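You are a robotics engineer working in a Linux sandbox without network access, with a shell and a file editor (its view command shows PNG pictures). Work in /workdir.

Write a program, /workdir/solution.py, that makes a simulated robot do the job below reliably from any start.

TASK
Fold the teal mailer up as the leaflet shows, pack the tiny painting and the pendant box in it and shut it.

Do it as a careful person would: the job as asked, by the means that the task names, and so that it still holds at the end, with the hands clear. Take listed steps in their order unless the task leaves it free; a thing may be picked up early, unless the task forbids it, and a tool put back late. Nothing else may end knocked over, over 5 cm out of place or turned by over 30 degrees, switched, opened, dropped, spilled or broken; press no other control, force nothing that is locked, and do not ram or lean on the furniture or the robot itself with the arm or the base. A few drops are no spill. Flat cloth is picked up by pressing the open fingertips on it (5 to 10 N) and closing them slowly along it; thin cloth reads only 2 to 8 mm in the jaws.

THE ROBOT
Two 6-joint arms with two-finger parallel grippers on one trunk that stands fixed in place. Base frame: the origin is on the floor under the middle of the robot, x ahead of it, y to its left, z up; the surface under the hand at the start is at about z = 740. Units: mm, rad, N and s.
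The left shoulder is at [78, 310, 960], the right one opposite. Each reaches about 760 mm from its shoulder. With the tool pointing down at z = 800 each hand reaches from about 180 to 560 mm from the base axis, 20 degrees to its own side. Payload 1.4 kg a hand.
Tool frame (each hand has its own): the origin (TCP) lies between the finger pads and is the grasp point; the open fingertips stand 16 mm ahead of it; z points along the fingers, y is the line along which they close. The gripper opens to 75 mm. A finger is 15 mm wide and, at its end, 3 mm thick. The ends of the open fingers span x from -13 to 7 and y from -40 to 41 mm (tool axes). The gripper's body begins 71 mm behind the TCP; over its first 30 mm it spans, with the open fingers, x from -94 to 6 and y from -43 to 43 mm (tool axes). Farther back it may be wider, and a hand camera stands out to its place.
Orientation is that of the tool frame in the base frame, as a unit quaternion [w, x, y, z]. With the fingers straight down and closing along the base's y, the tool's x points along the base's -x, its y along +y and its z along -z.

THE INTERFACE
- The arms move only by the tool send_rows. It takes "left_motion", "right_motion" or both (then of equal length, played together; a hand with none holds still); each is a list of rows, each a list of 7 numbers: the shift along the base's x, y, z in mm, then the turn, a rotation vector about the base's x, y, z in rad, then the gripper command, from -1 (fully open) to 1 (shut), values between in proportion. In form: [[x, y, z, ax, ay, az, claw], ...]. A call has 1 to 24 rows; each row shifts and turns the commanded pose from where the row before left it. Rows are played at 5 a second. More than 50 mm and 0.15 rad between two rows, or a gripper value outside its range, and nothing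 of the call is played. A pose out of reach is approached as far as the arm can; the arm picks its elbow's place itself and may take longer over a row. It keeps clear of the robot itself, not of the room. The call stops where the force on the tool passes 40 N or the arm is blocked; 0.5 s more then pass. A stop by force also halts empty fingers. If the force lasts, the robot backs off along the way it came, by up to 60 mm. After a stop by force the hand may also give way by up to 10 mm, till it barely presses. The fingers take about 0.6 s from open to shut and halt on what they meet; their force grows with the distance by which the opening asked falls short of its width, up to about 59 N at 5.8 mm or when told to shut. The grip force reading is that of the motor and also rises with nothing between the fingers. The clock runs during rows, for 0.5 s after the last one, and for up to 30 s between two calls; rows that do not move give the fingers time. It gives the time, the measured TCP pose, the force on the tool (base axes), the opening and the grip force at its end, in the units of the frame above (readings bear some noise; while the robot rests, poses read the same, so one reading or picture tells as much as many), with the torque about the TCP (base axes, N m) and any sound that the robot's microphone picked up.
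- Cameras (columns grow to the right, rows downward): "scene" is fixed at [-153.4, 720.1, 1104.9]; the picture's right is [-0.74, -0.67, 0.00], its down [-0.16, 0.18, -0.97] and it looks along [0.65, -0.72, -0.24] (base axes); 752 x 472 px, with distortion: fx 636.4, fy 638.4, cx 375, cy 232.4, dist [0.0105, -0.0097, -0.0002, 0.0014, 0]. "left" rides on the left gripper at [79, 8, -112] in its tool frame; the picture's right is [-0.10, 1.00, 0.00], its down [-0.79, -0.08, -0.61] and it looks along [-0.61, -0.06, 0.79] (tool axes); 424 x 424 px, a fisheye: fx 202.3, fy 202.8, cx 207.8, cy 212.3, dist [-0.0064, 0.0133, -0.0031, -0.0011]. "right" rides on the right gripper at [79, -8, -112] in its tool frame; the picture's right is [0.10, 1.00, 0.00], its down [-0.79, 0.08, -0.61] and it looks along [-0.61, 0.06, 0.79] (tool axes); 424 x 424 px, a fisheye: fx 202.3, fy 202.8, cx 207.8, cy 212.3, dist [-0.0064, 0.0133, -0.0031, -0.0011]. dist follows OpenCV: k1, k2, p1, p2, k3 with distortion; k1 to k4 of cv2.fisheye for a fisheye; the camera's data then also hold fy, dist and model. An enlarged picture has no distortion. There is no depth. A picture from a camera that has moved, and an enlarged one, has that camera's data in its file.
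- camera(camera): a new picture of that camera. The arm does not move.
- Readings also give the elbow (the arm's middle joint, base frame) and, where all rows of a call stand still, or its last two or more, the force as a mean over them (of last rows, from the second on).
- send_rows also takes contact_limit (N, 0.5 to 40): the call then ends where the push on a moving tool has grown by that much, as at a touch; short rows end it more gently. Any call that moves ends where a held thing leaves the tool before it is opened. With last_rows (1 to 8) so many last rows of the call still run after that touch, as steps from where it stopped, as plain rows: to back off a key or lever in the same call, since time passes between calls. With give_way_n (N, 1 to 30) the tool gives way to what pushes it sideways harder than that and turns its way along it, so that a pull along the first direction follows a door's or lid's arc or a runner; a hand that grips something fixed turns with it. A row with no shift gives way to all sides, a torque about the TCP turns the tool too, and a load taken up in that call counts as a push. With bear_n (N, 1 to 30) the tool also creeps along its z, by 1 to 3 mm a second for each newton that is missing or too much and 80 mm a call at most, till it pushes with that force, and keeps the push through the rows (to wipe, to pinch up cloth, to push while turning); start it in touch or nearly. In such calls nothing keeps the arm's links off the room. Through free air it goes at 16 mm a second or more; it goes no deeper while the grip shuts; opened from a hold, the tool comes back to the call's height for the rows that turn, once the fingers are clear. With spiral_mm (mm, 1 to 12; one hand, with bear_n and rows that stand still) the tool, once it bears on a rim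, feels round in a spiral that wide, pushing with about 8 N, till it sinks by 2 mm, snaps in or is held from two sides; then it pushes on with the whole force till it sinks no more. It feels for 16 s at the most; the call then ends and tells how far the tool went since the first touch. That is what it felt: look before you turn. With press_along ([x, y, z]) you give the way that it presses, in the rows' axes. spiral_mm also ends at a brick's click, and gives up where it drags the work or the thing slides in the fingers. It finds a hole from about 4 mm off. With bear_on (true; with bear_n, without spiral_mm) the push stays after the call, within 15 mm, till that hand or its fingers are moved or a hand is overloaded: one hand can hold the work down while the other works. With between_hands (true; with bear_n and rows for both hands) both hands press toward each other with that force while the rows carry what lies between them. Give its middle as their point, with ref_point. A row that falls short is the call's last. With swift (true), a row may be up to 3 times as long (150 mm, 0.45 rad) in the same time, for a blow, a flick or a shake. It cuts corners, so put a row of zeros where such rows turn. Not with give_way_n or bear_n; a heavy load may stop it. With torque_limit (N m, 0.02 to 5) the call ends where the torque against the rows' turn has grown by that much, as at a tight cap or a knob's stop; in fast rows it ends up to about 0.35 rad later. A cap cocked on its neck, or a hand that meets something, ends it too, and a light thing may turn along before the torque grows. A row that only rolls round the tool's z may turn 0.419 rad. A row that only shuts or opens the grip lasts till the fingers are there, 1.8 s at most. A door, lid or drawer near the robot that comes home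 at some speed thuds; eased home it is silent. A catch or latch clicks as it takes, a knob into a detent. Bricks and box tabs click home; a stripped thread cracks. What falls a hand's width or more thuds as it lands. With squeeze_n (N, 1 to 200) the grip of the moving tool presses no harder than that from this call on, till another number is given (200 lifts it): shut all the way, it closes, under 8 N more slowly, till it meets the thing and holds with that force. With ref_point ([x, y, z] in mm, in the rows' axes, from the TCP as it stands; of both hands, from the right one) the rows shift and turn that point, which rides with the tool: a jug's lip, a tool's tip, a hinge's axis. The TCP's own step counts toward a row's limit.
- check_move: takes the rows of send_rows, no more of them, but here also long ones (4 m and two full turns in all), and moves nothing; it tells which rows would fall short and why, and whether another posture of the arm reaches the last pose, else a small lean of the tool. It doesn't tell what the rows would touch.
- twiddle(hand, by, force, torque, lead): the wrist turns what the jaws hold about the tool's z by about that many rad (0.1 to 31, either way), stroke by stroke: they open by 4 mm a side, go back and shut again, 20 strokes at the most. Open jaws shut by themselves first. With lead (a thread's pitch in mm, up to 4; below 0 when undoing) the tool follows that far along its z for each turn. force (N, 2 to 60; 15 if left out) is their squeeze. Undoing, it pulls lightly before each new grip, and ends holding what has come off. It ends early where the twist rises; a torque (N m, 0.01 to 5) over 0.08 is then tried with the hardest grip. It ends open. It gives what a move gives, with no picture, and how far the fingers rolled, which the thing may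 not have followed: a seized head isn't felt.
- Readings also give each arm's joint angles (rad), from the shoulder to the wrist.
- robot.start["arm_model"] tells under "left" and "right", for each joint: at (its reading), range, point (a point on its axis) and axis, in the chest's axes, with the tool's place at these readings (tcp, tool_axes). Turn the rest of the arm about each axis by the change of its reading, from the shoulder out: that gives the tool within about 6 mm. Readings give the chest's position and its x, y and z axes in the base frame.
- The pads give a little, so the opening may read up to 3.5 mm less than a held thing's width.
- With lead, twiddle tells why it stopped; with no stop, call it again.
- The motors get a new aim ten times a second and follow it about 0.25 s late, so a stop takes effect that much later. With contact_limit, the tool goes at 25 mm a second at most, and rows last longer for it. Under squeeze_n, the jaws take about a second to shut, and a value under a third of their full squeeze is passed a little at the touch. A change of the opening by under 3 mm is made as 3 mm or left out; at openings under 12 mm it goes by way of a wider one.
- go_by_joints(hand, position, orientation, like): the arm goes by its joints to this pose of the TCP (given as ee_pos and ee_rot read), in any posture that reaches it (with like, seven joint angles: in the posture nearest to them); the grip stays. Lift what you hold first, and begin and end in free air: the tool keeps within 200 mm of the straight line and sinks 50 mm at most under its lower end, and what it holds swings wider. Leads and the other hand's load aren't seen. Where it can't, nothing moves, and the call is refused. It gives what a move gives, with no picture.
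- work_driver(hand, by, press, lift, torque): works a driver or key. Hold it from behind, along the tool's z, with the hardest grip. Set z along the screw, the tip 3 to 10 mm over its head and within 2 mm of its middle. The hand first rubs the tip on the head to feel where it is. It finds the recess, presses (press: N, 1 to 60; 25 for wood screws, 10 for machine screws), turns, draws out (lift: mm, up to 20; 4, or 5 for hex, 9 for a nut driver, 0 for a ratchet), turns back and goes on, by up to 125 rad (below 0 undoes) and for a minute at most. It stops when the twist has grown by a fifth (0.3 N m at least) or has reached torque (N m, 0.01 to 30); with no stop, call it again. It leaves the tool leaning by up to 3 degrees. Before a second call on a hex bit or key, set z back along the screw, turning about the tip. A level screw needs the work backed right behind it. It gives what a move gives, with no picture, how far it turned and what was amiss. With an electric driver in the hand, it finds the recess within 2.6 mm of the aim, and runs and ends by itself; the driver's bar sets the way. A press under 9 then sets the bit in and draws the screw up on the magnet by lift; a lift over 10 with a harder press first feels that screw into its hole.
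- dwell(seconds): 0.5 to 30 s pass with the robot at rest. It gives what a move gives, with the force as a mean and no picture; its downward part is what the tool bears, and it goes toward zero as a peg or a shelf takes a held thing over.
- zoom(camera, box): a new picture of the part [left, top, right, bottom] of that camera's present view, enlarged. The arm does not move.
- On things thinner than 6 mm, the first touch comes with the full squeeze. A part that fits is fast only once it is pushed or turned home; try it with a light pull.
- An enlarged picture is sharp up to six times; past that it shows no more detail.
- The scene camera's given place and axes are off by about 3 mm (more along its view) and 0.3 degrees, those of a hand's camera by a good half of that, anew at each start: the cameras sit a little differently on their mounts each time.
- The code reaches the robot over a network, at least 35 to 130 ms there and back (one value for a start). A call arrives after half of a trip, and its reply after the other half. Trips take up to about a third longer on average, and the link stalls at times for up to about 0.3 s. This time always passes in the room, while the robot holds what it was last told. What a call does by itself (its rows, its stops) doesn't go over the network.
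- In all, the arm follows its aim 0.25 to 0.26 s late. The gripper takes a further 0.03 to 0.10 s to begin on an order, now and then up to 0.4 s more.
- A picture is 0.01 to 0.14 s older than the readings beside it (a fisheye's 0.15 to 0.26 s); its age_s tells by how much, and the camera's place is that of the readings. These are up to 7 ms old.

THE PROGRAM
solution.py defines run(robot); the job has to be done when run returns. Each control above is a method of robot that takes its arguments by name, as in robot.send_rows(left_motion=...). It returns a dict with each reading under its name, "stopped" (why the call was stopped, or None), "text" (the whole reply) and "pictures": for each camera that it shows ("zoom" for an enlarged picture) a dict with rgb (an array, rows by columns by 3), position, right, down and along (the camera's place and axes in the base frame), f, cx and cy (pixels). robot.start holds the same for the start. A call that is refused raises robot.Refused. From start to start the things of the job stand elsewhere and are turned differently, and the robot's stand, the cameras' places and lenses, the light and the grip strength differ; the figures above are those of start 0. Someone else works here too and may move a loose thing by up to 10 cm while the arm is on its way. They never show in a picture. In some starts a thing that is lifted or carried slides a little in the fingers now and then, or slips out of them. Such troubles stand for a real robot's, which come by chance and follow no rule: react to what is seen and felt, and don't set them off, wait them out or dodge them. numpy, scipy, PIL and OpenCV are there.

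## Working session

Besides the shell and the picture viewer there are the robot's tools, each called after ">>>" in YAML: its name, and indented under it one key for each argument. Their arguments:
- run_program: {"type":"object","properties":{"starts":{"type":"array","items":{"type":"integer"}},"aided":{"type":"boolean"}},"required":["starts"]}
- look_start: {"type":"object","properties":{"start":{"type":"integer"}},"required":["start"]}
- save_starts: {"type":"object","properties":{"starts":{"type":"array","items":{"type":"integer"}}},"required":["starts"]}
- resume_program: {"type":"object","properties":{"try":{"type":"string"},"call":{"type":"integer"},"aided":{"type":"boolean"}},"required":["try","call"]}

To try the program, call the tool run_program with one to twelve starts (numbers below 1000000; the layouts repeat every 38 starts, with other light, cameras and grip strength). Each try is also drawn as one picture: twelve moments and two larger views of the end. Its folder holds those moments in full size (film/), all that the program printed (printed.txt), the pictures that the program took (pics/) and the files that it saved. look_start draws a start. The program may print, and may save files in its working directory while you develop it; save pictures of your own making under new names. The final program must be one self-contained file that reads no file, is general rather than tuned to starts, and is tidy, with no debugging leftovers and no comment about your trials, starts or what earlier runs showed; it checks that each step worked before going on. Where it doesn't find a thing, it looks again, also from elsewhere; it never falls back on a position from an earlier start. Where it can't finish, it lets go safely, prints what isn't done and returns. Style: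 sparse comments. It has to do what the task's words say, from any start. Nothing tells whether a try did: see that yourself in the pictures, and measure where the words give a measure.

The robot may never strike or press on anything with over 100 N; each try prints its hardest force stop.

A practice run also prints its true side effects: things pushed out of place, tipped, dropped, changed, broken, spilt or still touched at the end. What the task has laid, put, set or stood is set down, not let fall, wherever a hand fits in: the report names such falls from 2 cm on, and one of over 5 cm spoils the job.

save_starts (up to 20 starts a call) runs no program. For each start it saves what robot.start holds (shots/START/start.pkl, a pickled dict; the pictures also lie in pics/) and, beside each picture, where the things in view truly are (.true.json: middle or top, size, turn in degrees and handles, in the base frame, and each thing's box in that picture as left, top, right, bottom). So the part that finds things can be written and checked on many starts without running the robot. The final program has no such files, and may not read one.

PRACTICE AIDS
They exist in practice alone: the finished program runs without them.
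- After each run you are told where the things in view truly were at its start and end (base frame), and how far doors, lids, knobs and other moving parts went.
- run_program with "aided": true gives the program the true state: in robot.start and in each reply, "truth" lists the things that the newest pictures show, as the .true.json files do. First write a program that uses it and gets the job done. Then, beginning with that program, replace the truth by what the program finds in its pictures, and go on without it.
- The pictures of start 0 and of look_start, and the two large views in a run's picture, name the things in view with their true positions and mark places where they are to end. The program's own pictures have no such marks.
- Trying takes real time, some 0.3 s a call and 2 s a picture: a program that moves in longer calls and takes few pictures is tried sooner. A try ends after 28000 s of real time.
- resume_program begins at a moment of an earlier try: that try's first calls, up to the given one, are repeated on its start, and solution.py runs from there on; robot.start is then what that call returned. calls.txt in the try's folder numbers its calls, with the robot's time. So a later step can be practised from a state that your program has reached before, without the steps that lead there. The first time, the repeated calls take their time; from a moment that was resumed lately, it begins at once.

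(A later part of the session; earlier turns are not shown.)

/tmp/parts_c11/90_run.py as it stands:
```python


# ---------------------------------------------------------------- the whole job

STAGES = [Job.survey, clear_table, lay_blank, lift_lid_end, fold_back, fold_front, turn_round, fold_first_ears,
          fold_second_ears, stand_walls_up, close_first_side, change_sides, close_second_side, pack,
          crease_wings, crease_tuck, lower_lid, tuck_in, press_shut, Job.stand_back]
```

```bash
cd /workdir && cat parts/80_sides.py
```

```text
# ---------------------------------------------------------------- ears and side walls
# The mailer faces the robot, and each hand's x points to its own side.

def fold_ear(hand, name, heights, azimuths):
    """Sweep an ear inward."""
    job, name, path = hand.job, hand.own(name), []
    for a in range(-30, 150, 8):
        azimuth = np.interp(a, [0, 135], azimuths)
        path.append(Pose(hand.spot(name, 120, np.interp(a, [70, 146], heights), 7, a), tool(azimuth + 90, azimuth, 55)))
    aside = 8 * np.sign(heights[0])
    hand.hover(shifted(path[0], vec(55, aside, 20)))
    hand.go(shifted(path[0], vec(8, aside, 0)), rows=5)
    hand.go(*path, step=12)
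    job.peek('ear')  #D
    job.body.wait(12)
    hand.hover(*path[:10:-3], shifted(path[10], vec(60, 0, 30)), step=12)
    job.look({name: 82})
    if agreement(job.views, job.mailer.but({name: 0})) > agreement(job.views, job.mailer) + 30:
        job.mailer = job.mailer.but({name: 0})


def ears_folded(hand):
    return all(hand.job.mailer[hand.own(name)] for name in ('back ear', 'front ear'))


def fold_ears(hand):
    for name, heights, azimuths in 2 * [('back ear', (81, 70), (-5, -40)), ('front ear', (-73, -73), (-20, -15))]:
        if not hand.job.mailer[hand.own(name)]:
            fold_ear(hand, name, heights, azimuths)
    require(ears_folded(hand), 'an ear still stands out')


def leaning(out, front):
    """Fingers that close across the side wall, the wrist leant outward and toward the robot."""
    return turn(Y, out) @ tool(90, -90, front)


def astride(x, z, out, width, force=(0, 0)):
    """Fingers on both sides of the side wall, the inner one at x and z."""
    return by_finger(vec(x, -10, z), leaning(out, 31), width, -X, vec(force[0], 0, force[1]))


def side_is(hand, angles):
    return all(hand.job.mailer[name] == angle for name, angle in side_angles(hand.flip, *angles).items())


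def raise_side(hand, holder, lift):
    """While the holder lifts the mailer, get under this side's flaps and stand them up."""
    R, hold = leaning(50, 10), holder.goal()
    hand.hover(at(245, -15, 70, R))
    hand.go(at(240, -15, 14, R), rows=3)
    holder.follow(lift)
    hand.job.peek('lifted')  #D
    hand.go(at(190, -15, 16, R), rows=3)
    path = [Pose(on_wall(X, 88.3, 102, a, 5) - 15 * Y,
                 leaning(np.interp(a, [20, 90], [50, 40]), np.interp(a, [20, 70], [10, 31]))) for a in range(20, 93, 6)]
    go({holder: [hold], hand: path[:1]}, rows=5)
    hand.job.peek('side 20')  #D
    hand.go(*path, step=12)
    hand.job.look(side_angles(hand.flip, *UPRIGHT))
    require(side_is(hand, UPRIGHT), 'a side wall did not come up')


def roll_side(hand, width):
    """Roll the inner wall over the top of the outer one till it is level."""
    hand.follow([astride(85 - 39 * sin(a) + 4 * cos(a), 60 + 39 * cos(a) + 4 * sin(a), 40 - 19 * a / 90,
                         min(width, 1.6 * a), (-1.8 * cos(a), -1.8 * sin(a))) for a in np.arange(0, 91, 7.5)])
    hand.job.peek('rolled')  #D


def catch_side(hand):
    """Push up a side wall that has been rolled before and has sprung open."""
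    hand.hover(astride(125, 120, 40, 66))
    hand.go(astride(105, 82, 40, 66), astride(44, 74, 40, 66, (-1.5, 0)), step=6)


def pull_back_wall(hand):
    """Bring the back wall upright by its ear, so that both ears come within the fingers' reach."""
    path = [Pose(on_wall(Y, 54, 34, angle, -27) + 85 * X, leaning(0, lean))
            for angle, lean in np.linspace((hand.job.mailer['back'], 45), (91, 55), 7)]
    hand.hover(at(110, -10, 100, path[0].R, 44), shifted(path[0], vec(7, -10, 35), 44))
    hand.go(shifted(path[0], 7 * X, 44), rows=4)
    hand.go(path[0], rows=8, squeeze_n=8)
    hand.track(path[1:])
    hand.job.peek('pulled')  #D
    hand.job.body.wait(6)
    hand.go(shifted(path[-1], 7 * X, 44), rows=4)


def wipe_ears(hand):
    """Pinch both of this side's ears lightly and wipe them down, which pulls the back wall in."""
    job, R, lead = hand.job, leaning(0, 50), NONE
    hand.go(at(92, 16, 27, R, 44), rows=4)
    hand.go(at(85, 16, 27, R), rows=8, squeeze_n=6)
    require(norm(hand.pose().p - hand.goal().p) < 9, 'the fingers did not get round both ears')
    job.mailer = job.mailer.but({'back': 82})
    for _ in range(6):
        job.look({'front': 88})
        missing = 88 - job.mailer['back']
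        if missing < 2:
            break
        goal = swung(hand.pose(), 54 * Y, X, min(missing, 10))
        lead = hand.settle(Pose(goal.p, R, force=-4 * Z), lead)
        job.peek('wiped')  #D
        job.mailer = job.mailer.but({'back': job.mailer['back'] + 0.6 * missing})
    hand.go(hand.pose()._replace(R=R, width=0, force=-3 * Z), rows=3)


def clasp(hand):
    """Hold the ears so that the back wall stands just short of upright; farther in, it blocks the side walls."""
    for _ in range(4):
        wipe_ears(hand)
        hand.go(hand.goal(), rows=4, squeeze_n=22)
        hand.job.peek('clasped')  #D
        hand.job.look({'front': 88})
        if 85 < hand.job.mailer['back'] < 89.6:
            return
        hand.go(shifted(hand.goal(), width=44), rows=5)
    raise Trouble('the back wall does not stand upright')


def lead_down(hand):
    """Lead the inner wall down into the mailer, with the other finger outside."""
    down = 0, -1
    hand.go(astride(47, 60, 19, 52, down), astride(47, 55, 17, 50, down), astride(48, 46, 13, 49, down), step=3)
    hand.go(astride(52, 20, 0, 42, down), step=5)
    hand.go(astride(55, 6, -2, 42, (0, -2)), step=4)
    hand.job.peek('floor')  #D


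def seat_tabs(hand):
    """Pinch the inner wall home at the floor, then wipe it down so that its tabs click into the slots."""
    R, body = leaning(-2, 31), hand.job.body
    clicks = body.clicks
    for _ in range(3):
        hand.go(astride(62, 6, -2, 30, (0, -1)), step=3, squeeze_n=40)
        hand.go(at(85, -10, 6, R, force=-Z), rows=8)
        hand.job.peek('pinched')  #D
        hand.go(at(85, -10, 6, R), rows=4, squeeze_n=4)
        hand.go(at(85, -10, 8, R, 24), rows=4)
        hand.go(at(85, -10, 26, R, 24), rows=3)
        hand.go(at(85, -10, 26, R), rows=7, squeeze_n=6)
        hand.track([at(85, -10, z, R, force=-force * Z) for z, force in np.linspace((24, 4), (14, 9), 4)])
        hand.job.peek('seated')  #D
        hand.go(hand.pose()._replace(R=R, width=0, force=-3 * Z), rows=3)
        hand.go(shifted(hand.goal(), width=24), rows=4)
        if body.clicks > clicks:
            break
    hand.hover(at(85, -30, 90, R, 24), rows=4)


def press_edge(hand):
    R = tool(180, -15, 55)
    hand.hover(at(95, -20, 100, R))
    hand.go(at(73, -5, 72, R), rows=3)
    for force in 5, 12:
        hand.go(at(73, -5, 61, R, force=-force * Z), rows=4)
    hand.go(at(73, -5, 64, R), rows=3)
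    hand.hover(at(90, -20, 100, R), rows=3)


def on_lid(length, lean, gap=0.0, x=0.0):
    """A point `gap` outside the lid, which leans in from the upright by `lean`."""
    return vec(x, 54 - length * sin(lean) + gap * cos(lean), 60.5 + length * cos(lean) + gap * sin(lean))


def hold_side(hand):
    R = leaning(0, 50)
    hand.hover(at(85, -30, 95, R, 34))
    hand.go(at(85, -8, 50, R, 34), at(85, -8, 30, R, 34), rows=3)
    hand.pinch(at(85, -8, 30, R), 'the side wall', rows=4, squeeze_n=30)
    hand.go(at(85, -8, 30, R, force=-5 * Z), rows=3)
    hand.job.look()


def leave_side(hand):
    grip = hand.pose()._replace(R=hand.goal().R, width=0)
    hand.go(grip, rows=3)
    hand.go(grip._replace(width=30), rows=4)
    hand.hover(at(85, -10, 95, grip.R, 30), at(170, -60, 130, tool(180, 0, 40), 30))


def bend_lid_back(hand):
    """Take the lid's wings out of the side walls' way."""
    job, R = hand.job, tool(115, -65, 58)
    start = job.mailer.lean
    before = Pose(on_lid(82, start, -25, 60), R)
    hand.hover(shifted(before, vec(50, -40, 0)), before)
    hand.go(*(Pose(on_lid(82, lean, -3, 60), R) for lean in ramp(start, -30, 6)), step=12)
    job.peek('lid back')  #D
    job.body.wait(5)
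    hand.hover(Pose(on_lid(82, 0, -25, 60), R), at(200, -40, 150, leaning(30, 20)))
    job.look({'lid': -3})


def close_side(hand, holder, pivot, tilt):
    job, hold = hand.job, holder.goal()
    if job.mailer[hand.own('inner')] > 30:
        catch_side(hand)
    else:
        raise_side(hand, holder, [swung(shifted(hold), pivot * X, Y, a) for a in np.linspace(0, tilt, 5)])
        roll_side(hand, 66)
    lead_down(hand)
    seat_tabs(hand)
    job.look(side_angles(hand.flip, *LATCHED))
    if side_is(hand, LATCHED):
        press_edge(hand)
    leave_side(holder)
    job.look()


def fold_first_ears(job):
    hold_front(job.main)
    fold_ears(job.other)
    leave_front(job.main)
    job.look({'front': 82})


def fold_second_ears(job):
    hold_front(job.other)
    fold_ears(job.main)


def stand_walls_up(job):
    pull_back_wall(job.main)
    clasp(job.main)
    leave_front(job.other)
    job.look()
    require(job.mailer['front'] > 80, 'the front wall fell back')
    bend_lid_back(job.other)


def close_first_side(job):
    close_side(job.other, job.main, 214, 8)


def close_second_side(job):
    bring_home(job.other)
    hold_side(job.other)
    close_side(job.main, job.other, 90, 12)
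```

```bash
cd /workdir && cat parts/10_base.py parts/50_hand.py
```

```text
"""Fold the teal mailer, pack the painting and the pendant box in it, and shut it.

Units are mm, N, s and degrees; joint angles are in rad.
"""
from collections import namedtuple
from contextlib import suppress
from itertools import islice

import cv2
import numpy as np
from scipy import ndimage

TABLE = 740.0
X, Y, Z = np.eye(3)
NONE = np.zeros(3)


class Trouble(Exception):
    """A step did not come out as planned."""


def require(condition, complaint):
    if not condition:
        raise Trouble(complaint)


# ---------------------------------------------------------------- geometry

def vec(*values):
    return np.array(values, float)


def norm(v):
    return float(np.linalg.norm(v))


def unit(v):
    return v / norm(v)


def sin(degrees):
    return np.sin(np.radians(degrees))


def cos(degrees):
    return np.cos(np.radians(degrees))


def wrap(degrees, period=360):
    return (degrees + period / 2) % period - period / 2


def heading(degrees):
    return vec(cos(degrees), sin(degrees), 0)


def bearing(v):
    return np.degrees(np.arctan2(v[1], v[0]))


def matrix(rotation_vector):
    return cv2.Rodrigues(np.asarray(rotation_vector, float))[0]


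def rotvec(R):
    return cv2.Rodrigues(R)[0].ravel()


def quaternion(R):
    v = rotvec(R)
    return np.r_[np.cos(norm(v) / 2), np.sin(norm(v) / 2) * unit(v)].tolist()


def turn(axis, degrees):
    return matrix(np.radians(degrees) * axis)


def ramp(start, end, step):
    """Even steps from start to end, both included."""
    return np.linspace(start, end, int(np.ceil(abs(end - start) / step)) + 1)


# ---------------------------------------------------------------- arms
# The hand's place is the point midway between its fingertips. Its "horn" is the bulge of
# the gripper along the tool's -x; the camera sits on the opposite side.

JOINT_RANGE = np.array([[-2.583, 3.019], [-1.536, 2.059], [0.035, 3.054],
                        [-1.536, 1.536], [0.035, 3.107], [-2.059, 2.059]])
JOINT_STIFFNESS = vec(80, 80, 80, 10, 10, 10) * 1000
JOINT_FRICTION, LOAD_FRICTION = np.radians([0.43, 0.16, 0.15, 0.51, 0.62, 0.59]), 0.13
JOINT_SAG = np.radians([0, 0, -0.2, 0, 0, 0])
BACKLASH = np.radians([0.12, 0.07, 0.02, 0.07, 0.1, 0.12])
# An arm's errors: joint offsets, the hand's tilt, the wrist's shift and its gradient, the camera's seat.
USUAL_ERROR = np.r_[np.radians([0, 0.2, 0.25, 0.55, 0, 0, 0, -0.8, 0]), 1, 1.3, 2.7,
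                    1.5, -0.9, -4.6, 0, 1, 1.2, 2.2, 0.9, 1.5, 1.2, 0, -1.2, 0, 0, 0]
ERROR_SPREAD = np.r_[np.radians([0.2, 0.2, 0.2, 1.5, 1.5, 1.5, 0.2, 0.4, 0.05]), 5.4, 3.8, 1,
                     [0.75] * 9, [1.7] * 3, [0.0035] * 3]
UPPER_ARM, FOREARM = 264.0, np.hypot(245, 60)
WRIST_TO_TIP = vec(44, 0, 182.3)
TIP_AHEAD = 16.0
FULL_WIDTH, ANY_SQUEEZE = 75.0, 200
DOWN = np.diag([-1.0, 1, -1])
TOOL_BALLS = np.array([[0, 0, -8, 10], [-15, 0, -45, 32], [-20, 35, -100, 32], [-20, -35, -100, 32],
                       [-68, 35, -100, 32], [-68, -35, -100, 32], [-44, 0, -145, 40], [79, 0, -128, 22]])

Pose = namedtuple('Pose', 'p R width force', defaults=(0.0, NONE))


def tool(horn, azimuth=0, lean=0):
    """Fingers down with the horn toward `horn`, then the wrist leant toward `azimuth`."""
    return turn(heading(azimuth + 90), lean) @ turn(Z, horn) @ DOWN


def tool_along(fingers, horn):
    z, x = unit(fingers), -unit(horn)
    return np.stack([x, np.cross(z, x), z], 1)


def arm_base(side):
    return vec(60, 300 * side, 960)


def links(side, q):
    """Shoulder, elbow, forearm's end, wrist, fingertips and the tool's orientation."""
    R = matrix(-side * q[0] * Z)
    shoulder = arm_base(side) + 20 * R[:, 0]
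    R = R @ matrix(q[1] * Y)
    elbow = shoulder + UPPER_ARM * R[:, 2]
    R = R @ matrix((q[2] - np.pi / 2) * Y)
    end = elbow + R @ vec(245, 0, 60)
    R = R @ matrix((q[3] - np.pi / 2) * Y)
    wrist = end - 74 * R[:, 2]
    R = R @ matrix(side * (q[4] - np.pi / 2) * X) @ matrix(side * q[5] * Z) @ DOWN
    return shoulder, elbow, end, wrist, wrist + R @ WRIST_TO_TIP, R


def forward(side, q):
    return links(side, q)[-2:]


def inverse(side, p, R):
    """Joint angles for a pose and their least margin to a limit, negative if out of reach."""
    wrist = p - R @ WRIST_TO_TIP - arm_base(side)
    swing = np.arctan2(wrist[1], wrist[0])
    M = matrix(-swing * Z) @ R @ DOWN
    roll, pitch = -np.arcsin(np.clip(M[1, 2], -1, 1)), np.arctan2(M[0, 2], M[2, 2])
    N = (matrix(pitch * Y) @ matrix(roll * X)).T @ M
    out = np.hypot(wrist[0], wrist[1]) - 20 + 74 * np.sin(pitch)
    up = wrist[2] + 74 * np.cos(pitch)
    span = np.hypot(out, up)
    bend = np.arccos(np.clip((span ** 2 - UPPER_ARM ** 2 - FOREARM ** 2) / (2 * UPPER_ARM * FOREARM), -1, 1))
    q2 = np.arctan2(out, up) - np.arctan2(FOREARM * np.sin(bend), UPPER_ARM + FOREARM * np.cos(bend))
    q3 = bend + np.arctan2(60, 245)
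    q = vec(-side * swing, q2, q3, pitch + np.pi - q2 - q3, np.pi / 2 + side * roll,
            side * np.arctan2(N[1, 0], N[0, 0]))
    return q, min(np.min(q - JOINT_RANGE[:, 0]), np.min(JOINT_RANGE[:, 1] - q), (UPPER_ARM + FOREARM - span) / 100)


def torques(side, q, force):
    """The joint torques that carry the arm, and those that push the fingertips with a force."""
    def work(q):
        _, elbow, end, wrist, p, R = links(side, q)
        return vec((3.8 * elbow + 27.3 * end + 3.1 * wrist + 667 * R[:, 2])[2], force @ p)

    return (np.array([work(q + d) for d in 1e-5 * np.eye(6)]) - work(q)).T / 1e-5


def arm_balls(side, q):
    """Centres and radii of balls that cover the hand and forearm."""
    _, elbow, end, wrist, p, R = links(side, q)
    arm = [wrist, end, (2 * end + elbow) / 3, (end + 2 * elbow) / 3, elbow]
    return np.vstack([p + TOOL_BALLS[:, :3] @ R.T, arm]), np.r_[TOOL_BALLS[:, 3], [42] * 5]


def platform_gap(centres, radii):
    return np.min(np.linalg.norm(centres - np.clip(centres, (-85, -440, 815), (158, 440, 860)), axis=1) - radii)


def clearance(side, q):
    """The gap between the arm and the table or the robot's own platform."""
    centres, radii = arm_balls(side, q)
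    return min(np.min(centres[:, 2] - TABLE - radii), platform_gap(centres, radii))


def read_joints(reading, name):
    return np.delete(np.array(reading[name + '_joint angles'], float), 2)


def read_pose(reading, name):
    w, *axis = reading[name + '_ee_rot']
    R = matrix(2 * np.arctan2(norm(axis), w) * unit(vec(*axis)))
    return np.array(reading[name + '_ee_pos']) + TIP_AHEAD * R[:, 2], R


def blend(a, b, t):
    R = matrix(t * rotvec(b.R @ a.R.T)) @ a.R
    return Pose(a.p + t * (b.p - a.p), R, a.width + t * (b.width - a.width), a.force + t * (b.force - a.force))


class Arm:
    """Turns true hand poses into commands that allow for the arm's errors, friction and softness."""

    def __init__(self, name, reading):
        self.name, self.side = name, 1 if name == 'left' else -1
        self.error = USUAL_ERROR
        self.read(reading)
        self.width = self.opening
        self.rest()
        self.sent, self.adrift = read_pose(reading, name), False

    def read(self, reading):
        self.q = read_joints(reading, self.name)
        self.opening = reading[self.name + '_gripper_width']

    def rest(self):
        self.aim, self.command, self.way, self.force = self.q, self.q, np.zeros(6), NONE

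    def distortion(self):
        """The hand's tilt, and the matrix and shift that take the wrist to where it truly is."""
        mirror = vec(1, self.side, 1)
        gradient = self.error[12:21].reshape(3, 3) / 200
        shift = mirror * (self.error[9:12] - gradient @ vec(300, 200, 1000))
        return matrix(self.error[6:9] * mirror * self.side), np.eye(3) + gradient * np.outer(mirror, mirror), shift

    def place(self, q):
        tilt, stretch, shift = self.distortion()
        *_, wrist, _, R = links(self.side, q + self.error[:6])
        return stretch @ wrist + shift + tilt @ R @ WRIST_TO_TIP, tilt @ R

    def joints(self, pose):
        tilt, stretch, shift = self.distortion()
        wrist, R = np.linalg.solve(stretch, pose.p - pose.R @ WRIST_TO_TIP - shift), tilt.T @ pose.R
        q, margin = inverse(self.side, wrist + R @ WRIST_TO_TIP, R)
        return q - self.error[:6], margin

    def reach(self, pose):
        return self.joints(pose)[1]

    def link_angles(self):
        return self.q - BACKLASH * self.way

    def pose(self):
        return Pose(*self.place(self.link_angles()), self.opening)

    def goal(self):
        return Pose(*self.place(self.aim), self.width, self.force)

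    def steer(self, pose):
        """Take a pose as the next aim and give the joint command that leads there."""
        aim = self.joints(pose)[0]
        self.way = np.clip(self.way + (aim - self.aim) / np.radians(0.12), -1, 1)
        self.aim, self.width, self.force = aim, pose.width, pose.force
        weight, push = torques(self.side, aim, pose.force) / JOINT_STIFFNESS
        friction = JOINT_FRICTION + LOAD_FRICTION * np.abs(weight + push)
        command = aim + JOINT_SAG + push + self.way * (friction + BACKLASH)
        self.command = np.clip(command, JOINT_RANGE[:, 0] + 0.005, JOINT_RANGE[:, 1] - 0.005)
        return self.command, pose.width

    def trim(self):
        """In free air, take up the drift between the robot's commanded place and the sum of the rows."""
        miss = links(self.side, self.link_angles())[3] - links(self.side, self.aim)[3]
        self.sent = self.sent[0] + 0.2 * miss + 0.6 * (miss - np.clip(miss, -4, 4)), self.sent[1]

    def row(self, command, width):
        (p0, R0), (p, R) = self.sent, forward(self.side, command)
        self.sent = p, R
        shift = p - p0 - TIP_AHEAD * (R[:, 2] - R0[:, 2])
        return np.r_[shift, rotvec(R @ R0.T), np.clip(1 - 2 * width / FULL_WIDTH, -1, 1)]


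class Body:
    """Both arms, moved together."""

    def __init__(self, robot):
        self.robot = robot
        self.left, self.right = self.arms = [Arm(name, robot.start) for name in ('left', 'right')]
        self.clicks = 0

    def note(self, reply):
        for arm in self.arms:
            arm.read(reply)
        self.clicks += str(reply.get('heard', '')).count('click')

    def wait(self, seconds):
        self.note(self.robot.dwell(seconds=seconds))

    def arrive(self, arms):
        """Come to rest after a free move, and square the robot's commanded poses with the ones kept here."""
        self.wait(0.5)
        for arm in arms:
            if not arm.adrift:
                arm.trim()
                continue
            p, R = forward(arm.side, arm.command)
            with suppress(self.robot.Refused):
                self.note(self.robot.go_by_joints(hand=arm.name, position=(p - TIP_AHEAD * R[:, 2]).tolist(),
                                                  orientation=quaternion(R), like=np.insert(arm.q, 2, 0).tolist()))
                arm.sent, arm.adrift = (p, R), False

    def send(self, commands, **options):
        """Play joint commands. Gives the number of the one at which the call was stopped, if it was."""
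        rows, source = {arm: [] for arm in commands}, []
        for i, step in enumerate(zip(*commands.values())):
            step = [arm.row(*command) for arm, command in zip(commands, step)]
            parts = 1 + int(max(max(norm(row[:3]) / 49, norm(row[3:6]) / 0.148) for row in step))
            source += [i] * parts
            for arm, row in zip(commands, step):
                rows[arm] += [[*(row[:6] / parts).tolist(), float(row[6])]] * parts
        for first in range(0, len(source), 24):
            motions = {arm.name + '_motion': rows[arm][first:first + 24] for arm in rows}
            reply = self.robot.send_rows(**motions, **options)
            self.note(reply)
            for arm in commands:
                if arm.name + ' hand out of reach' in reply['text']:
                    arm.adrift = True
                    if first + 24 >= len(source):
                        arm.sent = forward(arm.side, arm.q + arm.command - arm.aim)
            stopped = reply['stopped']
            if stopped:
                for arm in self.arms:
                    arm.sent, arm.adrift = forward(arm.side, arm.q), True
                if 'left the tool' in stopped:
                    return source[min(first + int(stopped.split()[3]) - 1, len(source) - 1)]
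            if stopped or 'would meet' in reply['text']:
                for arm in self.arms:
                    arm.rest()
                raise Trouble(stopped.split(';')[0] if stopped else 'the robot is in its own way')
        return None

    def play(self, paths, **options):
        """Play one pose a row for each arm."""
        for arm, path in paths.items():
            require(min(arm.reach(pose) for pose in path) >= 0, f'the {arm.name} hand cannot reach')
        count = max(len(path) for path in paths.values())
        commands = {arm: [arm.steer(pose) for pose in path + path[-1:] * (count - len(path))]
                    for arm, path in paths.items()}
        for _ in range(4):
            stop = self.send(commands, **options)
            if stop is None:
                return
            # A stop for a slipping grip drops the commands of both arms: take them up again.
            commands = {arm: commands[arm][stop:] if arm in commands else [(arm.command, arm.width)] * (count - stop)
                        for arm in self.arms}
            count, options = count - stop, {}
        raise Trouble('the grip keeps slipping')

    def move(self, keys, step=25, rows=1, **options):
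        """Straight moves through each arm's poses, with at least `rows` rows to each."""
        paths = {arm: [arm.goal()] for arm in keys}
        for i in range(max(len(poses) for poses in keys.values())):
            legs = {arm: (paths[arm][-1], poses[min(i, len(poses) - 1)]) for arm, poses in keys.items()}
            length = max(max(norm(b.p - a.p) / step, norm(rotvec(b.R @ a.R.T)) / 0.1) for a, b in legs.values())
            count = max(rows, int(np.ceil(length)))
            for arm, (a, b) in legs.items():
                paths[arm] += [blend(a, b, (k + 1) / count) for k in range(count)]
        self.play({arm: path[1:] for arm, path in paths.items()}, **options)

    def swing(self, goals, step=35, **options):
        """Free moves by the joints, arched where the hand would otherwise sag below its ends."""
        paths = {}
        for arm, goal in goals.items():
            q0, (q1, margin) = arm.aim, arm.joints(goal)
            require(margin >= 0, f'the {arm.name} hand cannot reach')
            poses = [arm.place(q0 + t * (q1 - q0)) for t in np.linspace(0, 1, 9)]
            length = max(max(norm(b[0] - a[0]) / step, norm(rotvec(b[1] @ a[1].T)) / 0.13)
                         for a, b in zip(poses, poses[1:]))
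            times = np.linspace(0, 1, 3 + int(8 * length))[1:]
            wanted = min(clearance(arm.side, q0), clearance(arm.side, q1), 50) - 5
            for arch in np.arange(0, 0.5, 0.04):
                path = [q0 + t * (q1 - q0) - 4 * t * (1 - t) * arch * vec(0, 1, 0, 0, 0, 0) for t in times]
                if min(clearance(arm.side, q) for q in path) > wanted:
                    break
            paths[arm] = [Pose(*arm.place(q), goal.width) for q in path]
        self.play(paths, **options)
        self.arrive(goals)


# ---------------------------------------------------------------- hands at the mailer

class Hand:
    """An arm at work in the mailer's frame, which is mirrored in x if `flip` is -1."""

    def __init__(self, job, arm, flip):
        self.job, self.arm, self.flip = job, arm, flip

    def axes(self):
        return self.job.mailer.axes * (self.flip, 1, 1)

    def to_room(self, pose):
        axes = self.axes()
        R = axes @ pose.R * (1, self.flip, 1)
        return Pose(self.job.mailer.origin + axes @ pose.p, R, pose.width, axes @ pose.force)

    def from_room(self, pose):
        axes = self.axes().T
        R = axes @ pose.R * (1, self.flip, 1)
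        return Pose(axes @ (pose.p - self.job.mailer.origin), R, pose.width, axes @ pose.force)

    def goal(self):
        return self.from_room(self.arm.goal())

    def pose(self):
        return self.from_room(self.arm.pose())

    def spot(self, name, x, y, gap=0.0, bent=None):
        """A point of the flat blank, `gap` outside its panel, as that lies now or when bent to an angle."""
        mailer = self.job.mailer if bent is None else self.job.mailer.but({name: bent})
        return (mailer.spot(name, self.flip * x, y, gap) - mailer.origin) @ self.axes()

    def own(self, name):
        """The name of a panel on this hand's side."""
        return name, self.flip

    def go(self, *poses, **options):
        go({self: poses}, **options)

    def follow(self, poses, **options):
        follow({self: poses}, **options)

    def track(self, poses, lead=NONE, sideways=True):
        """Follow a path against a load, leading the hand by as much as it lags. Gives the last lead."""
        for pair in zip(poses[::2], poses[1::2]):
            self.follow([pose._replace(p=pose.p + lead) for pose in pair])
            lead = np.clip(lead + 0.7 * (pair[1].p - self.pose().p) * (sideways, 1, 1), -20, 20)
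        return lead

    def settle(self, pose, lead=NONE):
        """Creep up to a pose against a load. Gives the lead that holds it."""
        for _ in range(8):
            lead = self.track([pose] * 2, lead)
            if abs(pose.p[2] - self.pose().p[2]) < 0.7 and norm(pose.p - self.pose().p) < 2:
                break
        return lead

    def hover(self, *poses, **options):
        """A straight move of the empty hand that ends in free air."""
        self.go(*poses, squeeze_n=ANY_SQUEEZE, **options)
        self.job.body.arrive([self.arm])
        self.await_fingers()

    def fly(self, pose):
        self.job.body.swing({self.arm: self.to_room(pose)}, squeeze_n=ANY_SQUEEZE)
        self.await_fingers()

    def pinch(self, pose, what, **options):
        self.go(pose, **options)
        self.await_fingers()
        require(0.7 < self.arm.opening < 12, f'the fingers missed {what}')

    def await_fingers(self):
        for _ in range(3):
            if abs(self.arm.opening - self.arm.width) > 5:
                self.job.body.wait(0.5)


def in_room(paths):
    return {hand.arm: [hand.to_room(pose) for pose in poses] for hand, poses in paths.items()}


def go(keys, **options):
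    next(iter(keys)).job.body.move(in_room(keys), **options)


def follow(paths, **options):
    next(iter(paths)).job.body.play(in_room(paths), **options)


def at(x, y, z, R, width=0.0, force=NONE):
    return Pose(vec(x, y, z), R, width, force)


def by_finger(p, R, width, side, force=NONE):
    """The pose that puts one fingertip, the one toward `side`, at p."""
    return Pose(p - np.sign(R[:, 1] @ side) * width / 2 * R[:, 1], R, width, force)


def shifted(pose, by=NONE, width=None, force=NONE):
    return Pose(pose.p + by, pose.R, pose.width if width is None else width, force)


def drawn_back(pose, distance, width):
    return shifted(pose, -distance * pose.R[:, 2], width)


def swung(pose, centre, axis, degrees):
    R = turn(axis, degrees)
    return pose._replace(p=centre + R @ (pose.p - centre), R=R @ pose.R)


def on_wall(outward, hinge, radius, angle, gap):
    """A point `gap` outside a wall that is raised by `angle`."""
    along, out = outward * cos(angle) + Z * sin(angle), outward * sin(angle) - Z * cos(angle)
    return hinge * outward + CARD / 2 * Z + radius * along + gap * out


def sided(arm, p, horn, azimuth, lean, width=0.0):
    """A pose in the room, given as for the right arm and mirrored for the left."""
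    s = -arm.side
    return Pose(p * vec(1, s, 1), tool(s * horn, s * azimuth, lean), width)
```

```bash
cd /workdir && cat parts/85_shut.py parts/90_run.py parts/60_job.py
```

```text
# ---------------------------------------------------------------- packing and shutting

def pack_item(job, arm, name):
    body = job.body
    way = pick_up(job, arm, name, PACKING_WAYS)
    if not way:
        park(job, arm, name)
        way = pick_up(job, arm, name, PACKING_WAYS)
    require(way, f'the {name} is out of reach')
    lifted = arm.goal()
    job.way_back[arm] = [shifted(lifted, -18 * Z)]
    job.look()
    mailer = job.mailer
    inside = Item(name, mailer.origin + mailer.axes @ vec(-31 * arm.side, 4, CARD), mailer['yaw'] + 90)
    place = item_grip(inside, way, 0)
    beside = shifted(place, 24 * Z + mailer.axes @ vec(-140 * arm.side, -10, 0))
    body.move({arm: [beside._replace(p=vec(*beside.p[:2], lifted.p[2]))]}, step=15)
    require(holds(arm, name), f'the {name} slipped out')
    job.way_back[arm] = [shifted(beside, 50 * Z), shifted(beside, -(24 + CARD) * Z)]
    body.move({arm: [shifted(beside, 50 * Z), shifted(place, 74 * Z + mailer.axes @ (-10 * Y))]}, step=15)
    job.peek('over')  #D
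    carried = holds(arm, name)
    if carried:
        body.move({arm: [shifted(place, 30 * Z), place]}, step=8)
        body.move({arm: [shifted(place, width=arm.opening + 8)]}, rows=4)
        job.peek('set')  #D
        body.move({arm: [drawn_back(shifted(place, 30 * Z), 60, arm.width)]}, step=12)
    del job.way_back[arm]
    body.swing({arm: sided(arm, vec(350, -220, 900), 0, 180, 25)})
    if not carried:
        # It fell either into the mailer or beside it.
        with suppress(Trouble):
            spot_item(job, name)
            return
    job.packed.add(name)


def pack(job):
    """Set the goods side by side in the mailer."""
    bring_home(job.main)
    job.stand_back()
    for arm, name in goods_arms(job):
        if name not in job.packed:
            pack_item(job, arm, name)
    job.look()


def wing_grip(lean, fold, force=NONE):
    """Fingers on a wing that is folded in by `fold`, with the lid leaning in by `lean`."""
    along, inward = vec(0, -sin(lean), cos(lean)), vec(0, -cos(lean), -sin(lean))
    out = X * cos(fold) + inward * sin(fold)
    R = tool_along(-along * cos(50) - out * sin(50), along * sin(50) - out * cos(50))
    return Pose(on_lid(58, lean, x=77) + 24 * out, R, force=force)


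def on_tuck(lean, angle, length, x, gap=2.0):
    """A point `gap` outside the tuck, which stands at `angle` from the upright."""
    return on_lid(104.5, lean, x=x) + length * vec(0, -sin(angle), cos(angle)) + gap * vec(0, cos(angle), sin(angle))


def tuck_grip(lean, angle):
    out = vec(0, -sin(angle), cos(angle))
    return Pose(on_tuck(lean, angle, 24, 35, 0), tool_along(-out * cos(20) - X * sin(20), out * sin(20) - X * cos(20)))


def crease_wings(job):
    bring_home(job.main)
    hands = job.main, job.other
    before = [job.mailer[hand.own('wing')] for hand in hands]
    grips = {hand: wing_grip(job.mailer.lean, fold) for hand, fold in zip(hands, before)}
    go({hand: [at(185, -10, 150, tool(180, 0, 50), 40), drawn_back(grips[hand], 65, 40)] for hand in hands},
       squeeze_n=ANY_SQUEEZE)
    go({hand: [drawn_back(grips[hand], 0, 40)] for hand in hands}, rows=4)
    go({hand: [grips[hand], wing_grip(0, fold)] for hand, fold in zip(hands, before)}, rows=4, squeeze_n=4)
    job.peek('pinched')  #D
    for hand in hands:
        hand.pinch(hand.goal(), 'a wing')
    for folds, rows, seconds in ((20, 105), 16, 6), ((105, 45), 16, 6), ((58, 58), 8, 0.5):
        follow({hand: [wing_grip(0, fold, -2 * Z) for fold in np.linspace(a, b, rows)]
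                for hand, a, b in zip(hands, before, folds)})
        job.peek('wings')  #D
        job.body.wait(seconds)
        before = folds
    job.mailer = job.mailer.but({('wing', 1): 57, ('wing', -1): 57})


def let_go(hand, distance):
    grip = hand.goal()
    hand.go(drawn_back(grip, 0, 30), rows=3)
    hand.hover(drawn_back(grip, distance, 30))


def crease_tuck(job):
    main, other = job.main, job.other
    let_go(main, 70)
    other.go(wing_grip(15, 58), rows=3)
    first = 15, 15 + job.mailer['tuck']
    grip = tuck_grip(*first)
    main.hover(drawn_back(grip, 65, 40))
    main.go(drawn_back(grip, 0, 40), rows=4)
    main.pinch(grip, 'the tuck', rows=3, squeeze_n=4)
    job.peek('tuck held')  #D
    for start, end, rows, seconds in (first, (-22, 84), 16, 10), ((-22, 84), (12, 74), 8, 0.5):
        way = np.linspace(start, end, rows)
        follow({main: [tuck_grip(*angles) for angles in way], other: [wing_grip(lean, 58) for lean, _ in way]})
        job.peek('tuck')  #D
        job.body.wait(seconds)
    let_go(main, 55)
    main.hover(at(170, -30, 190, tool(150, -20, 55), 30))
    other.follow([wing_grip(lean, 58, -3 * Z) for lean in (16, 20, 24, 27)])
    job.body.wait(4)
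    other.go(wing_grip(15, 58), rows=3)
    let_go(other, 70)
    job.look({'lid': 5, 'tuck': 57})


def flaps_creased(job):
    return job.mailer['tuck'] > 40 and all(job.mailer['wing', side] for side in (1, -1))


def fork(lean, x, inward=0.0, down=0.0):
    """Open fingers from the side: the lower one at x, for the wing, and the upper one over the tuck's crease."""
    fingers = tool(90, -15, 56)[:, 2]
    R, width = tool_along(fingers, Y - fingers * fingers[1]), np.interp(lean, [20, 52], [FULL_WIDTH, 55])
    apart = -np.sign(R[2, 1]) * width * R[:, 1]
    ahead, above = np.interp(lean, [5, 18], [10, 8]), np.interp(lean, [3, 20], [7, 3])
    upper = on_lid(104.5, lean, x=x - apart[0]) - ahead * Y + above * Z
    return Pose(upper + apart / 2, R, width, vec(-inward, 0, -down))


def wings_are_in(job):
    return job.mailer.lean > 36 and all(job.mailer['wing', side] > 80 for side in (1, -1))


def lower_lid(job):
    """Lead the lid down by the tuck's crease while both wings are pushed inside the walls."""
    hands, lean = (job.main, job.other), job.mailer.lean
    first = max(lean, 18)
    go({hand: [shifted(fork(lean, 150), 24 * Z)] for hand in hands}, squeeze_n=ANY_SQUEEZE)
    go({hand: [shifted(fork(lean, 104), 22 * Z)] for hand in hands}, step=12)
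    for path in ([fork(a, 104, 0, 2) for a in np.linspace(lean, first, 7)],
                 [fork(first, x, inward, 2) for x, inward in np.linspace((100, 0.3), (75, 2), 7)],
                 [fork(a, 75, 2, np.interp(a, [18, 45], [2, 1.4])) for a in ramp(first, 50, 3)]):
        follow({hand: path for hand in hands})
        job.peek('forks')  #D
    job.look({'lid': 47, ('wing', 1): 88, ('wing', -1): 88})
    require(wings_are_in(job), 'the wings did not go in')
    go({hand: [shifted(hand.goal(), 22 * X, force=-1.3 * Z)] for hand in hands}, rows=4)
    job.peek('forks')  #D


def over_ridge(lean, bend, tilt=0, push=0.0, press=0.0, gap=8):
    """Fingers astride the crease between lid and tuck: the front one on the tuck, the other `gap` off the lid."""
    across, outside = vec(0, cos(tilt), sin(tilt)), vec(0, cos(lean), sin(lean))
    front, down = on_tuck(lean, lean + bend, 30, -12), np.cross(across, X)
    width = min(FULL_WIDTH, (on_lid(0, lean, gap) - front) @ outside / (across @ outside))
    R = tool_along(down * cos(22) - X * sin(22), -X * cos(22) - down * sin(22))
    return Pose(front + width / 2 * across - 2 * down, R, width, vec(0, push, -press))


def take_ridge(job):
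    """The main hand takes the lid over. The other steadies the mailer, its fingertips aslant across a wall's top."""
    main, other, R = job.main, job.other, tool(60, -30, 55)
    main.go(shifted(main.goal(), vec(55, 0, 14)), rows=3)
    above = shifted(over_ridge(50, 70), vec(10, 0, 42))
    main.hover(above._replace(p=vec(110, -15, 175)), above)
    job.look()
    require(wings_are_in(job), 'the lid sprang up')
    main.go(over_ridge(job.mailer.lean, job.mailer['tuck'], press=0.8), rows=5)
    job.peek('taken')  #D
    other.hover(shifted(other.goal(), vec(60, 0, 12)), rows=3)
    job.look()
    other.hover(at(125, -20, 85, R))
    other.go(at(85.5, -10, 72, R), at(85.5, -10, 64, R, force=-14 * Z), rows=4)
    job.look()


def tuck_in(job):
    """Push the tuck under the lid, and lower it behind the front wall."""
    main = job.main

    def lead_on(first, last, rows, lead):
        return main.track([over_ridge(*step) for step in np.linspace(first, last, rows)], lead, sideways=False)

    lead = lead_on((job.mailer.lean, job.mailer['tuck'] + 4, 0, 0.8, 1.5, 8), (50, 114, 3, 3.2, 1.5, 4), 10, NONE)
    job.peek('bent')  #D
    job.look({'tuck': 114})
    lead = lead_on((51, 116, 5, 2.3, 2, 2), (58, 116, 12, 0.6, 2.5, 1.5), 6, lead)
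    job.peek('entering')  #D
    lean, missing = 58, 14
    for _ in range(3):
        lead = lead_on((lean + 2, 116, lean - 44, 0.4, 2.5, 1.5), (lean + missing, 114, 26, 0.2, 2.5, 1.5), 6, lead)
        job.peek('entered')  #D
        job.look({'lid': 68, 'tuck': 110})
        lean, missing = lean + missing, min(70 - job.mailer.lean, 8)
        if missing < 4:
            break


def leave_ridge(job):
    """Let the tuck spring against the wall, while the finger on the lid presses on."""
    main, other = job.main, job.other
    grip = main.pose()._replace(R=main.goal().R)
    finger, level = grip.p + grip.width / 2 * vec(0, cos(26), sin(26)), over_ridge(45, 62).R
    press = [by_finger(swung(grip._replace(p=finger), on_lid(0, 0), X, a).p, level, FULL_WIDTH, Y, -4 * Z)
             for a in range(2, 20, 3)]
    main.go(press[0], rows=4)
    job.peek('freed')  #D
    main.follow(press[1:])
    job.peek('lowered')  #D
    other.go(shifted(other.goal(), 2 * Z), rows=3)
    other.hover(shifted(other.goal(), vec(8, 0, 12)), shifted(other.goal(), vec(65, 0, 35)), rows=3)
    job.peek('left')  #D
    main.hover(shifted(press[0], 40 * Z), rows=3)
    job.look({'lid': 82, 'tuck': 95})


def tuck_is_in(job):
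    return job.mailer.lean > 63 and job.mailer['tuck'] > np.interp(job.mailer.lean, [80, 90], [84, 76])


def is_shut(job):
    return job.mailer.lean > 85 and tuck_is_in(job) and wings_are_in(job)


def shut_lid(job):
    main, R = job.main, tool(180, -20, 35)
    if not wings_are_in(job):
        lower_lid(job)
    if not tuck_is_in(job):
        take_ridge(job)
        tuck_in(job)
        leave_ridge(job)
    require(tuck_is_in(job), 'the tuck missed the inside of the front wall')
    main.hover(Pose(on_lid(85, 70, 25), R))
    main.follow([Pose(on_lid(85, lean, 3), R, force=-np.interp(lean, [70, 90], [2, 8]) * Z) for lean in range(72, 93, 3)])
    job.body.wait(15)
    main.hover(at(30, -30, 120, R), rows=4)
    job.stand_back()
    job.look({'lid': 90, 'tuck': 90})


# ---------------------------------------------------------------- the whole job

Task = namedtuple('Task', 'name done steps')
TASKS = [
    Task('finding the mailer', lambda job: job.items, [Job.survey]),
    Task('setting the goods aside', lambda job: len(job.parked) == len(GOODS), [clear_table]),
    Task('the back wall', lambda job: job.mailer['back'] > 70, [lay_blank, lift_lid_end, fold_back]),
    Task('the front wall', lambda job: job.mailer['front'] > 70, [fold_front]),
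    Task('the ears', lambda job: ears_folded(job.other), [fold_first_ears]),
    Task('the first side wall', lambda job: side_is(job.other, LATCHED),
         [fold_second_ears, stand_walls_up, close_first_side]),
    Task('the second side wall', lambda job: side_is(job.main, LATCHED), [close_second_side]),
    Task('packing', lambda job: len(job.packed) == len(GOODS), [pack]),
    Task('the wings and the tuck', flaps_creased, [crease_wings, crease_tuck]),
    Task('shutting the lid', is_shut, [shut_lid])]


def carry_out(job, task):
    """Work at a task till it is seen to be done, starting afresh after a mishap. Tells whether it is done."""
    for _ in range(4):
        try:
            for step in task.steps:
                step(job)
            require(task.done(job), 'it did not come out right')
            return True
        except (Trouble, job.body.robot.Refused) as trouble:
            print(f'Trouble with {task.name}: {trouble}.')
            job.note('trouble', trouble)  #D
        with suppress(Trouble, job.body.robot.Refused):
            job.withdraw()
            if job.items:
                job.look()
        if task.done(job):
            return True
    return False


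def run(robot):
    job = Job(robot)
    for number, task in enumerate(TASKS):
        if not carry_out(job, task):
            print('Not done: ' + ', '.join(task.name for task in TASKS[number:]) + '.')
            return
    print('The mailer is folded, packed and shut.')


# ---------------------------------------------------------------- what is known of the table

class Job:
    def __init__(self, robot):
        self.body = Body(robot)
        self.eyes = Eyes(robot, self.body)
        self.mailer = self.views = self.table = self.main = self.other = None
        self.items, self.parked, self.packed, self.way_back = {}, set(), set(), {}

    def stand_back(self):
        self.body.swing({arm: sided(arm, vec(380, -300, 940), 0, 180, 25) for arm in self.body.arms})

    def withdraw(self):
        """Put down what is carried, let go, and take both hands away."""
        for arm in self.body.arms:
            self.try_to_move(arm, self.way_back.pop(arm, []))
            here = arm.pose()
            loose = shifted(here, width=FULL_WIDTH if here.width > 25 else here.width + 20 * (here.width > 0.7))
            back = drawn_back(loose, 70, loose.width)
            away = shifted(back, vec(0, 100 * arm.side, 30))
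            if self.mailer and abs(wrap(self.mailer['yaw'] + 90)) > 45:
                away = back._replace(p=vec(350, back.p[1], TABLE + 280))
            self.try_to_move(arm, [loose, drawn_back(loose, 35, loose.width), back, away], squeeze_n=ANY_SQUEEZE)
        self.stand_back()

    def try_to_move(self, arm, poses, **options):
        for pose in poses:
            with suppress(Trouble):
                self.body.move({arm: [pose]}, step=15, rows=4, **options)

    def survey(self):
        """Look the table over, and calibrate both arms on the flat blank."""
        body, eyes = self.body, self.eyes
        shots = list(eyes.first_shots)
        for _ in range(3):
            self.stand_back()
            shots += eyes.hand_shots()
            blank = eyes.find_blank(shots)
            shots.append(eyes.scene_shot(blank.middle, 600))
            target = np.clip(blank.middle, (360, -60, TABLE), (440, 60, TABLE))
            for azimuth, lean, distance, spin, aside in [
                    (-170, 45, 170, -40, 80), (-125, 5, 110, -80, 90), (-100, 25, 110, -80, 20),
                    (-100, 60, 170, -80, 0), (-100, 60, 170, 0, 0), (-100, 45, 110, 40, 0),
                    (-125, 45, 170, 80, 0), (-150, 45, 240, 80, 70)]:
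                goals = {}
                for arm in body.arms:
                    pose = sided(arm, -aside * Y, azimuth + 180 + spin, azimuth, lean)
                    goals[arm] = pose._replace(p=target + pose.p - distance * pose.R[:, 2])
                body.swing(goals)
                shots += eyes.hand_shots()
            shots.append(eyes.scene_shot(blank.middle, 600))
            self.mailer, support = eyes.calibrate(shots, blank)
            if support >= 7:
                break
            shots = []
        else:
            raise Trouble('the flat mailer was not found')
        views = [eyes.view(shot, self.mailer.origin) for shot in shots if shot.arm]
        self.table = Table(views, self.mailer)
        self.items = {name: find_item(name, views, self.mailer, self.open_table()) for name in GOODS}
        self.stand_back()

    def open_table(self):
        return ((distance_to(footprint(self.mailer)) > 15) & (self.table.room > 20)
                & (GRID[..., 0] > self.table.edge - 15) & (np.abs(GRID[..., 1]) < 590))

    def look(self, creases=()):
        """Measure the mailer's place and creases; those that have just been bent come with a guess."""
        for _ in range(3):
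            guess = self.mailer.but(dict(creases))
            target = guess.origin + guess.axes @ vec(0, 40, 40)
            shots = [*self.eyes.hand_shots(), self.eyes.scene_shot(target, 520)]
            self.views = [self.eyes.view(shot, target) for shot in shots]
            self.mailer = recognise(self.views, guess)
            self.note('look', shots, guess, creases)  #D
            if norm(self.mailer.origin - guess.origin) < 40:
                break

    def note(self, *args):  #D
        pass  #D

    def peek(self, tag):  #D
        pass  #D
```

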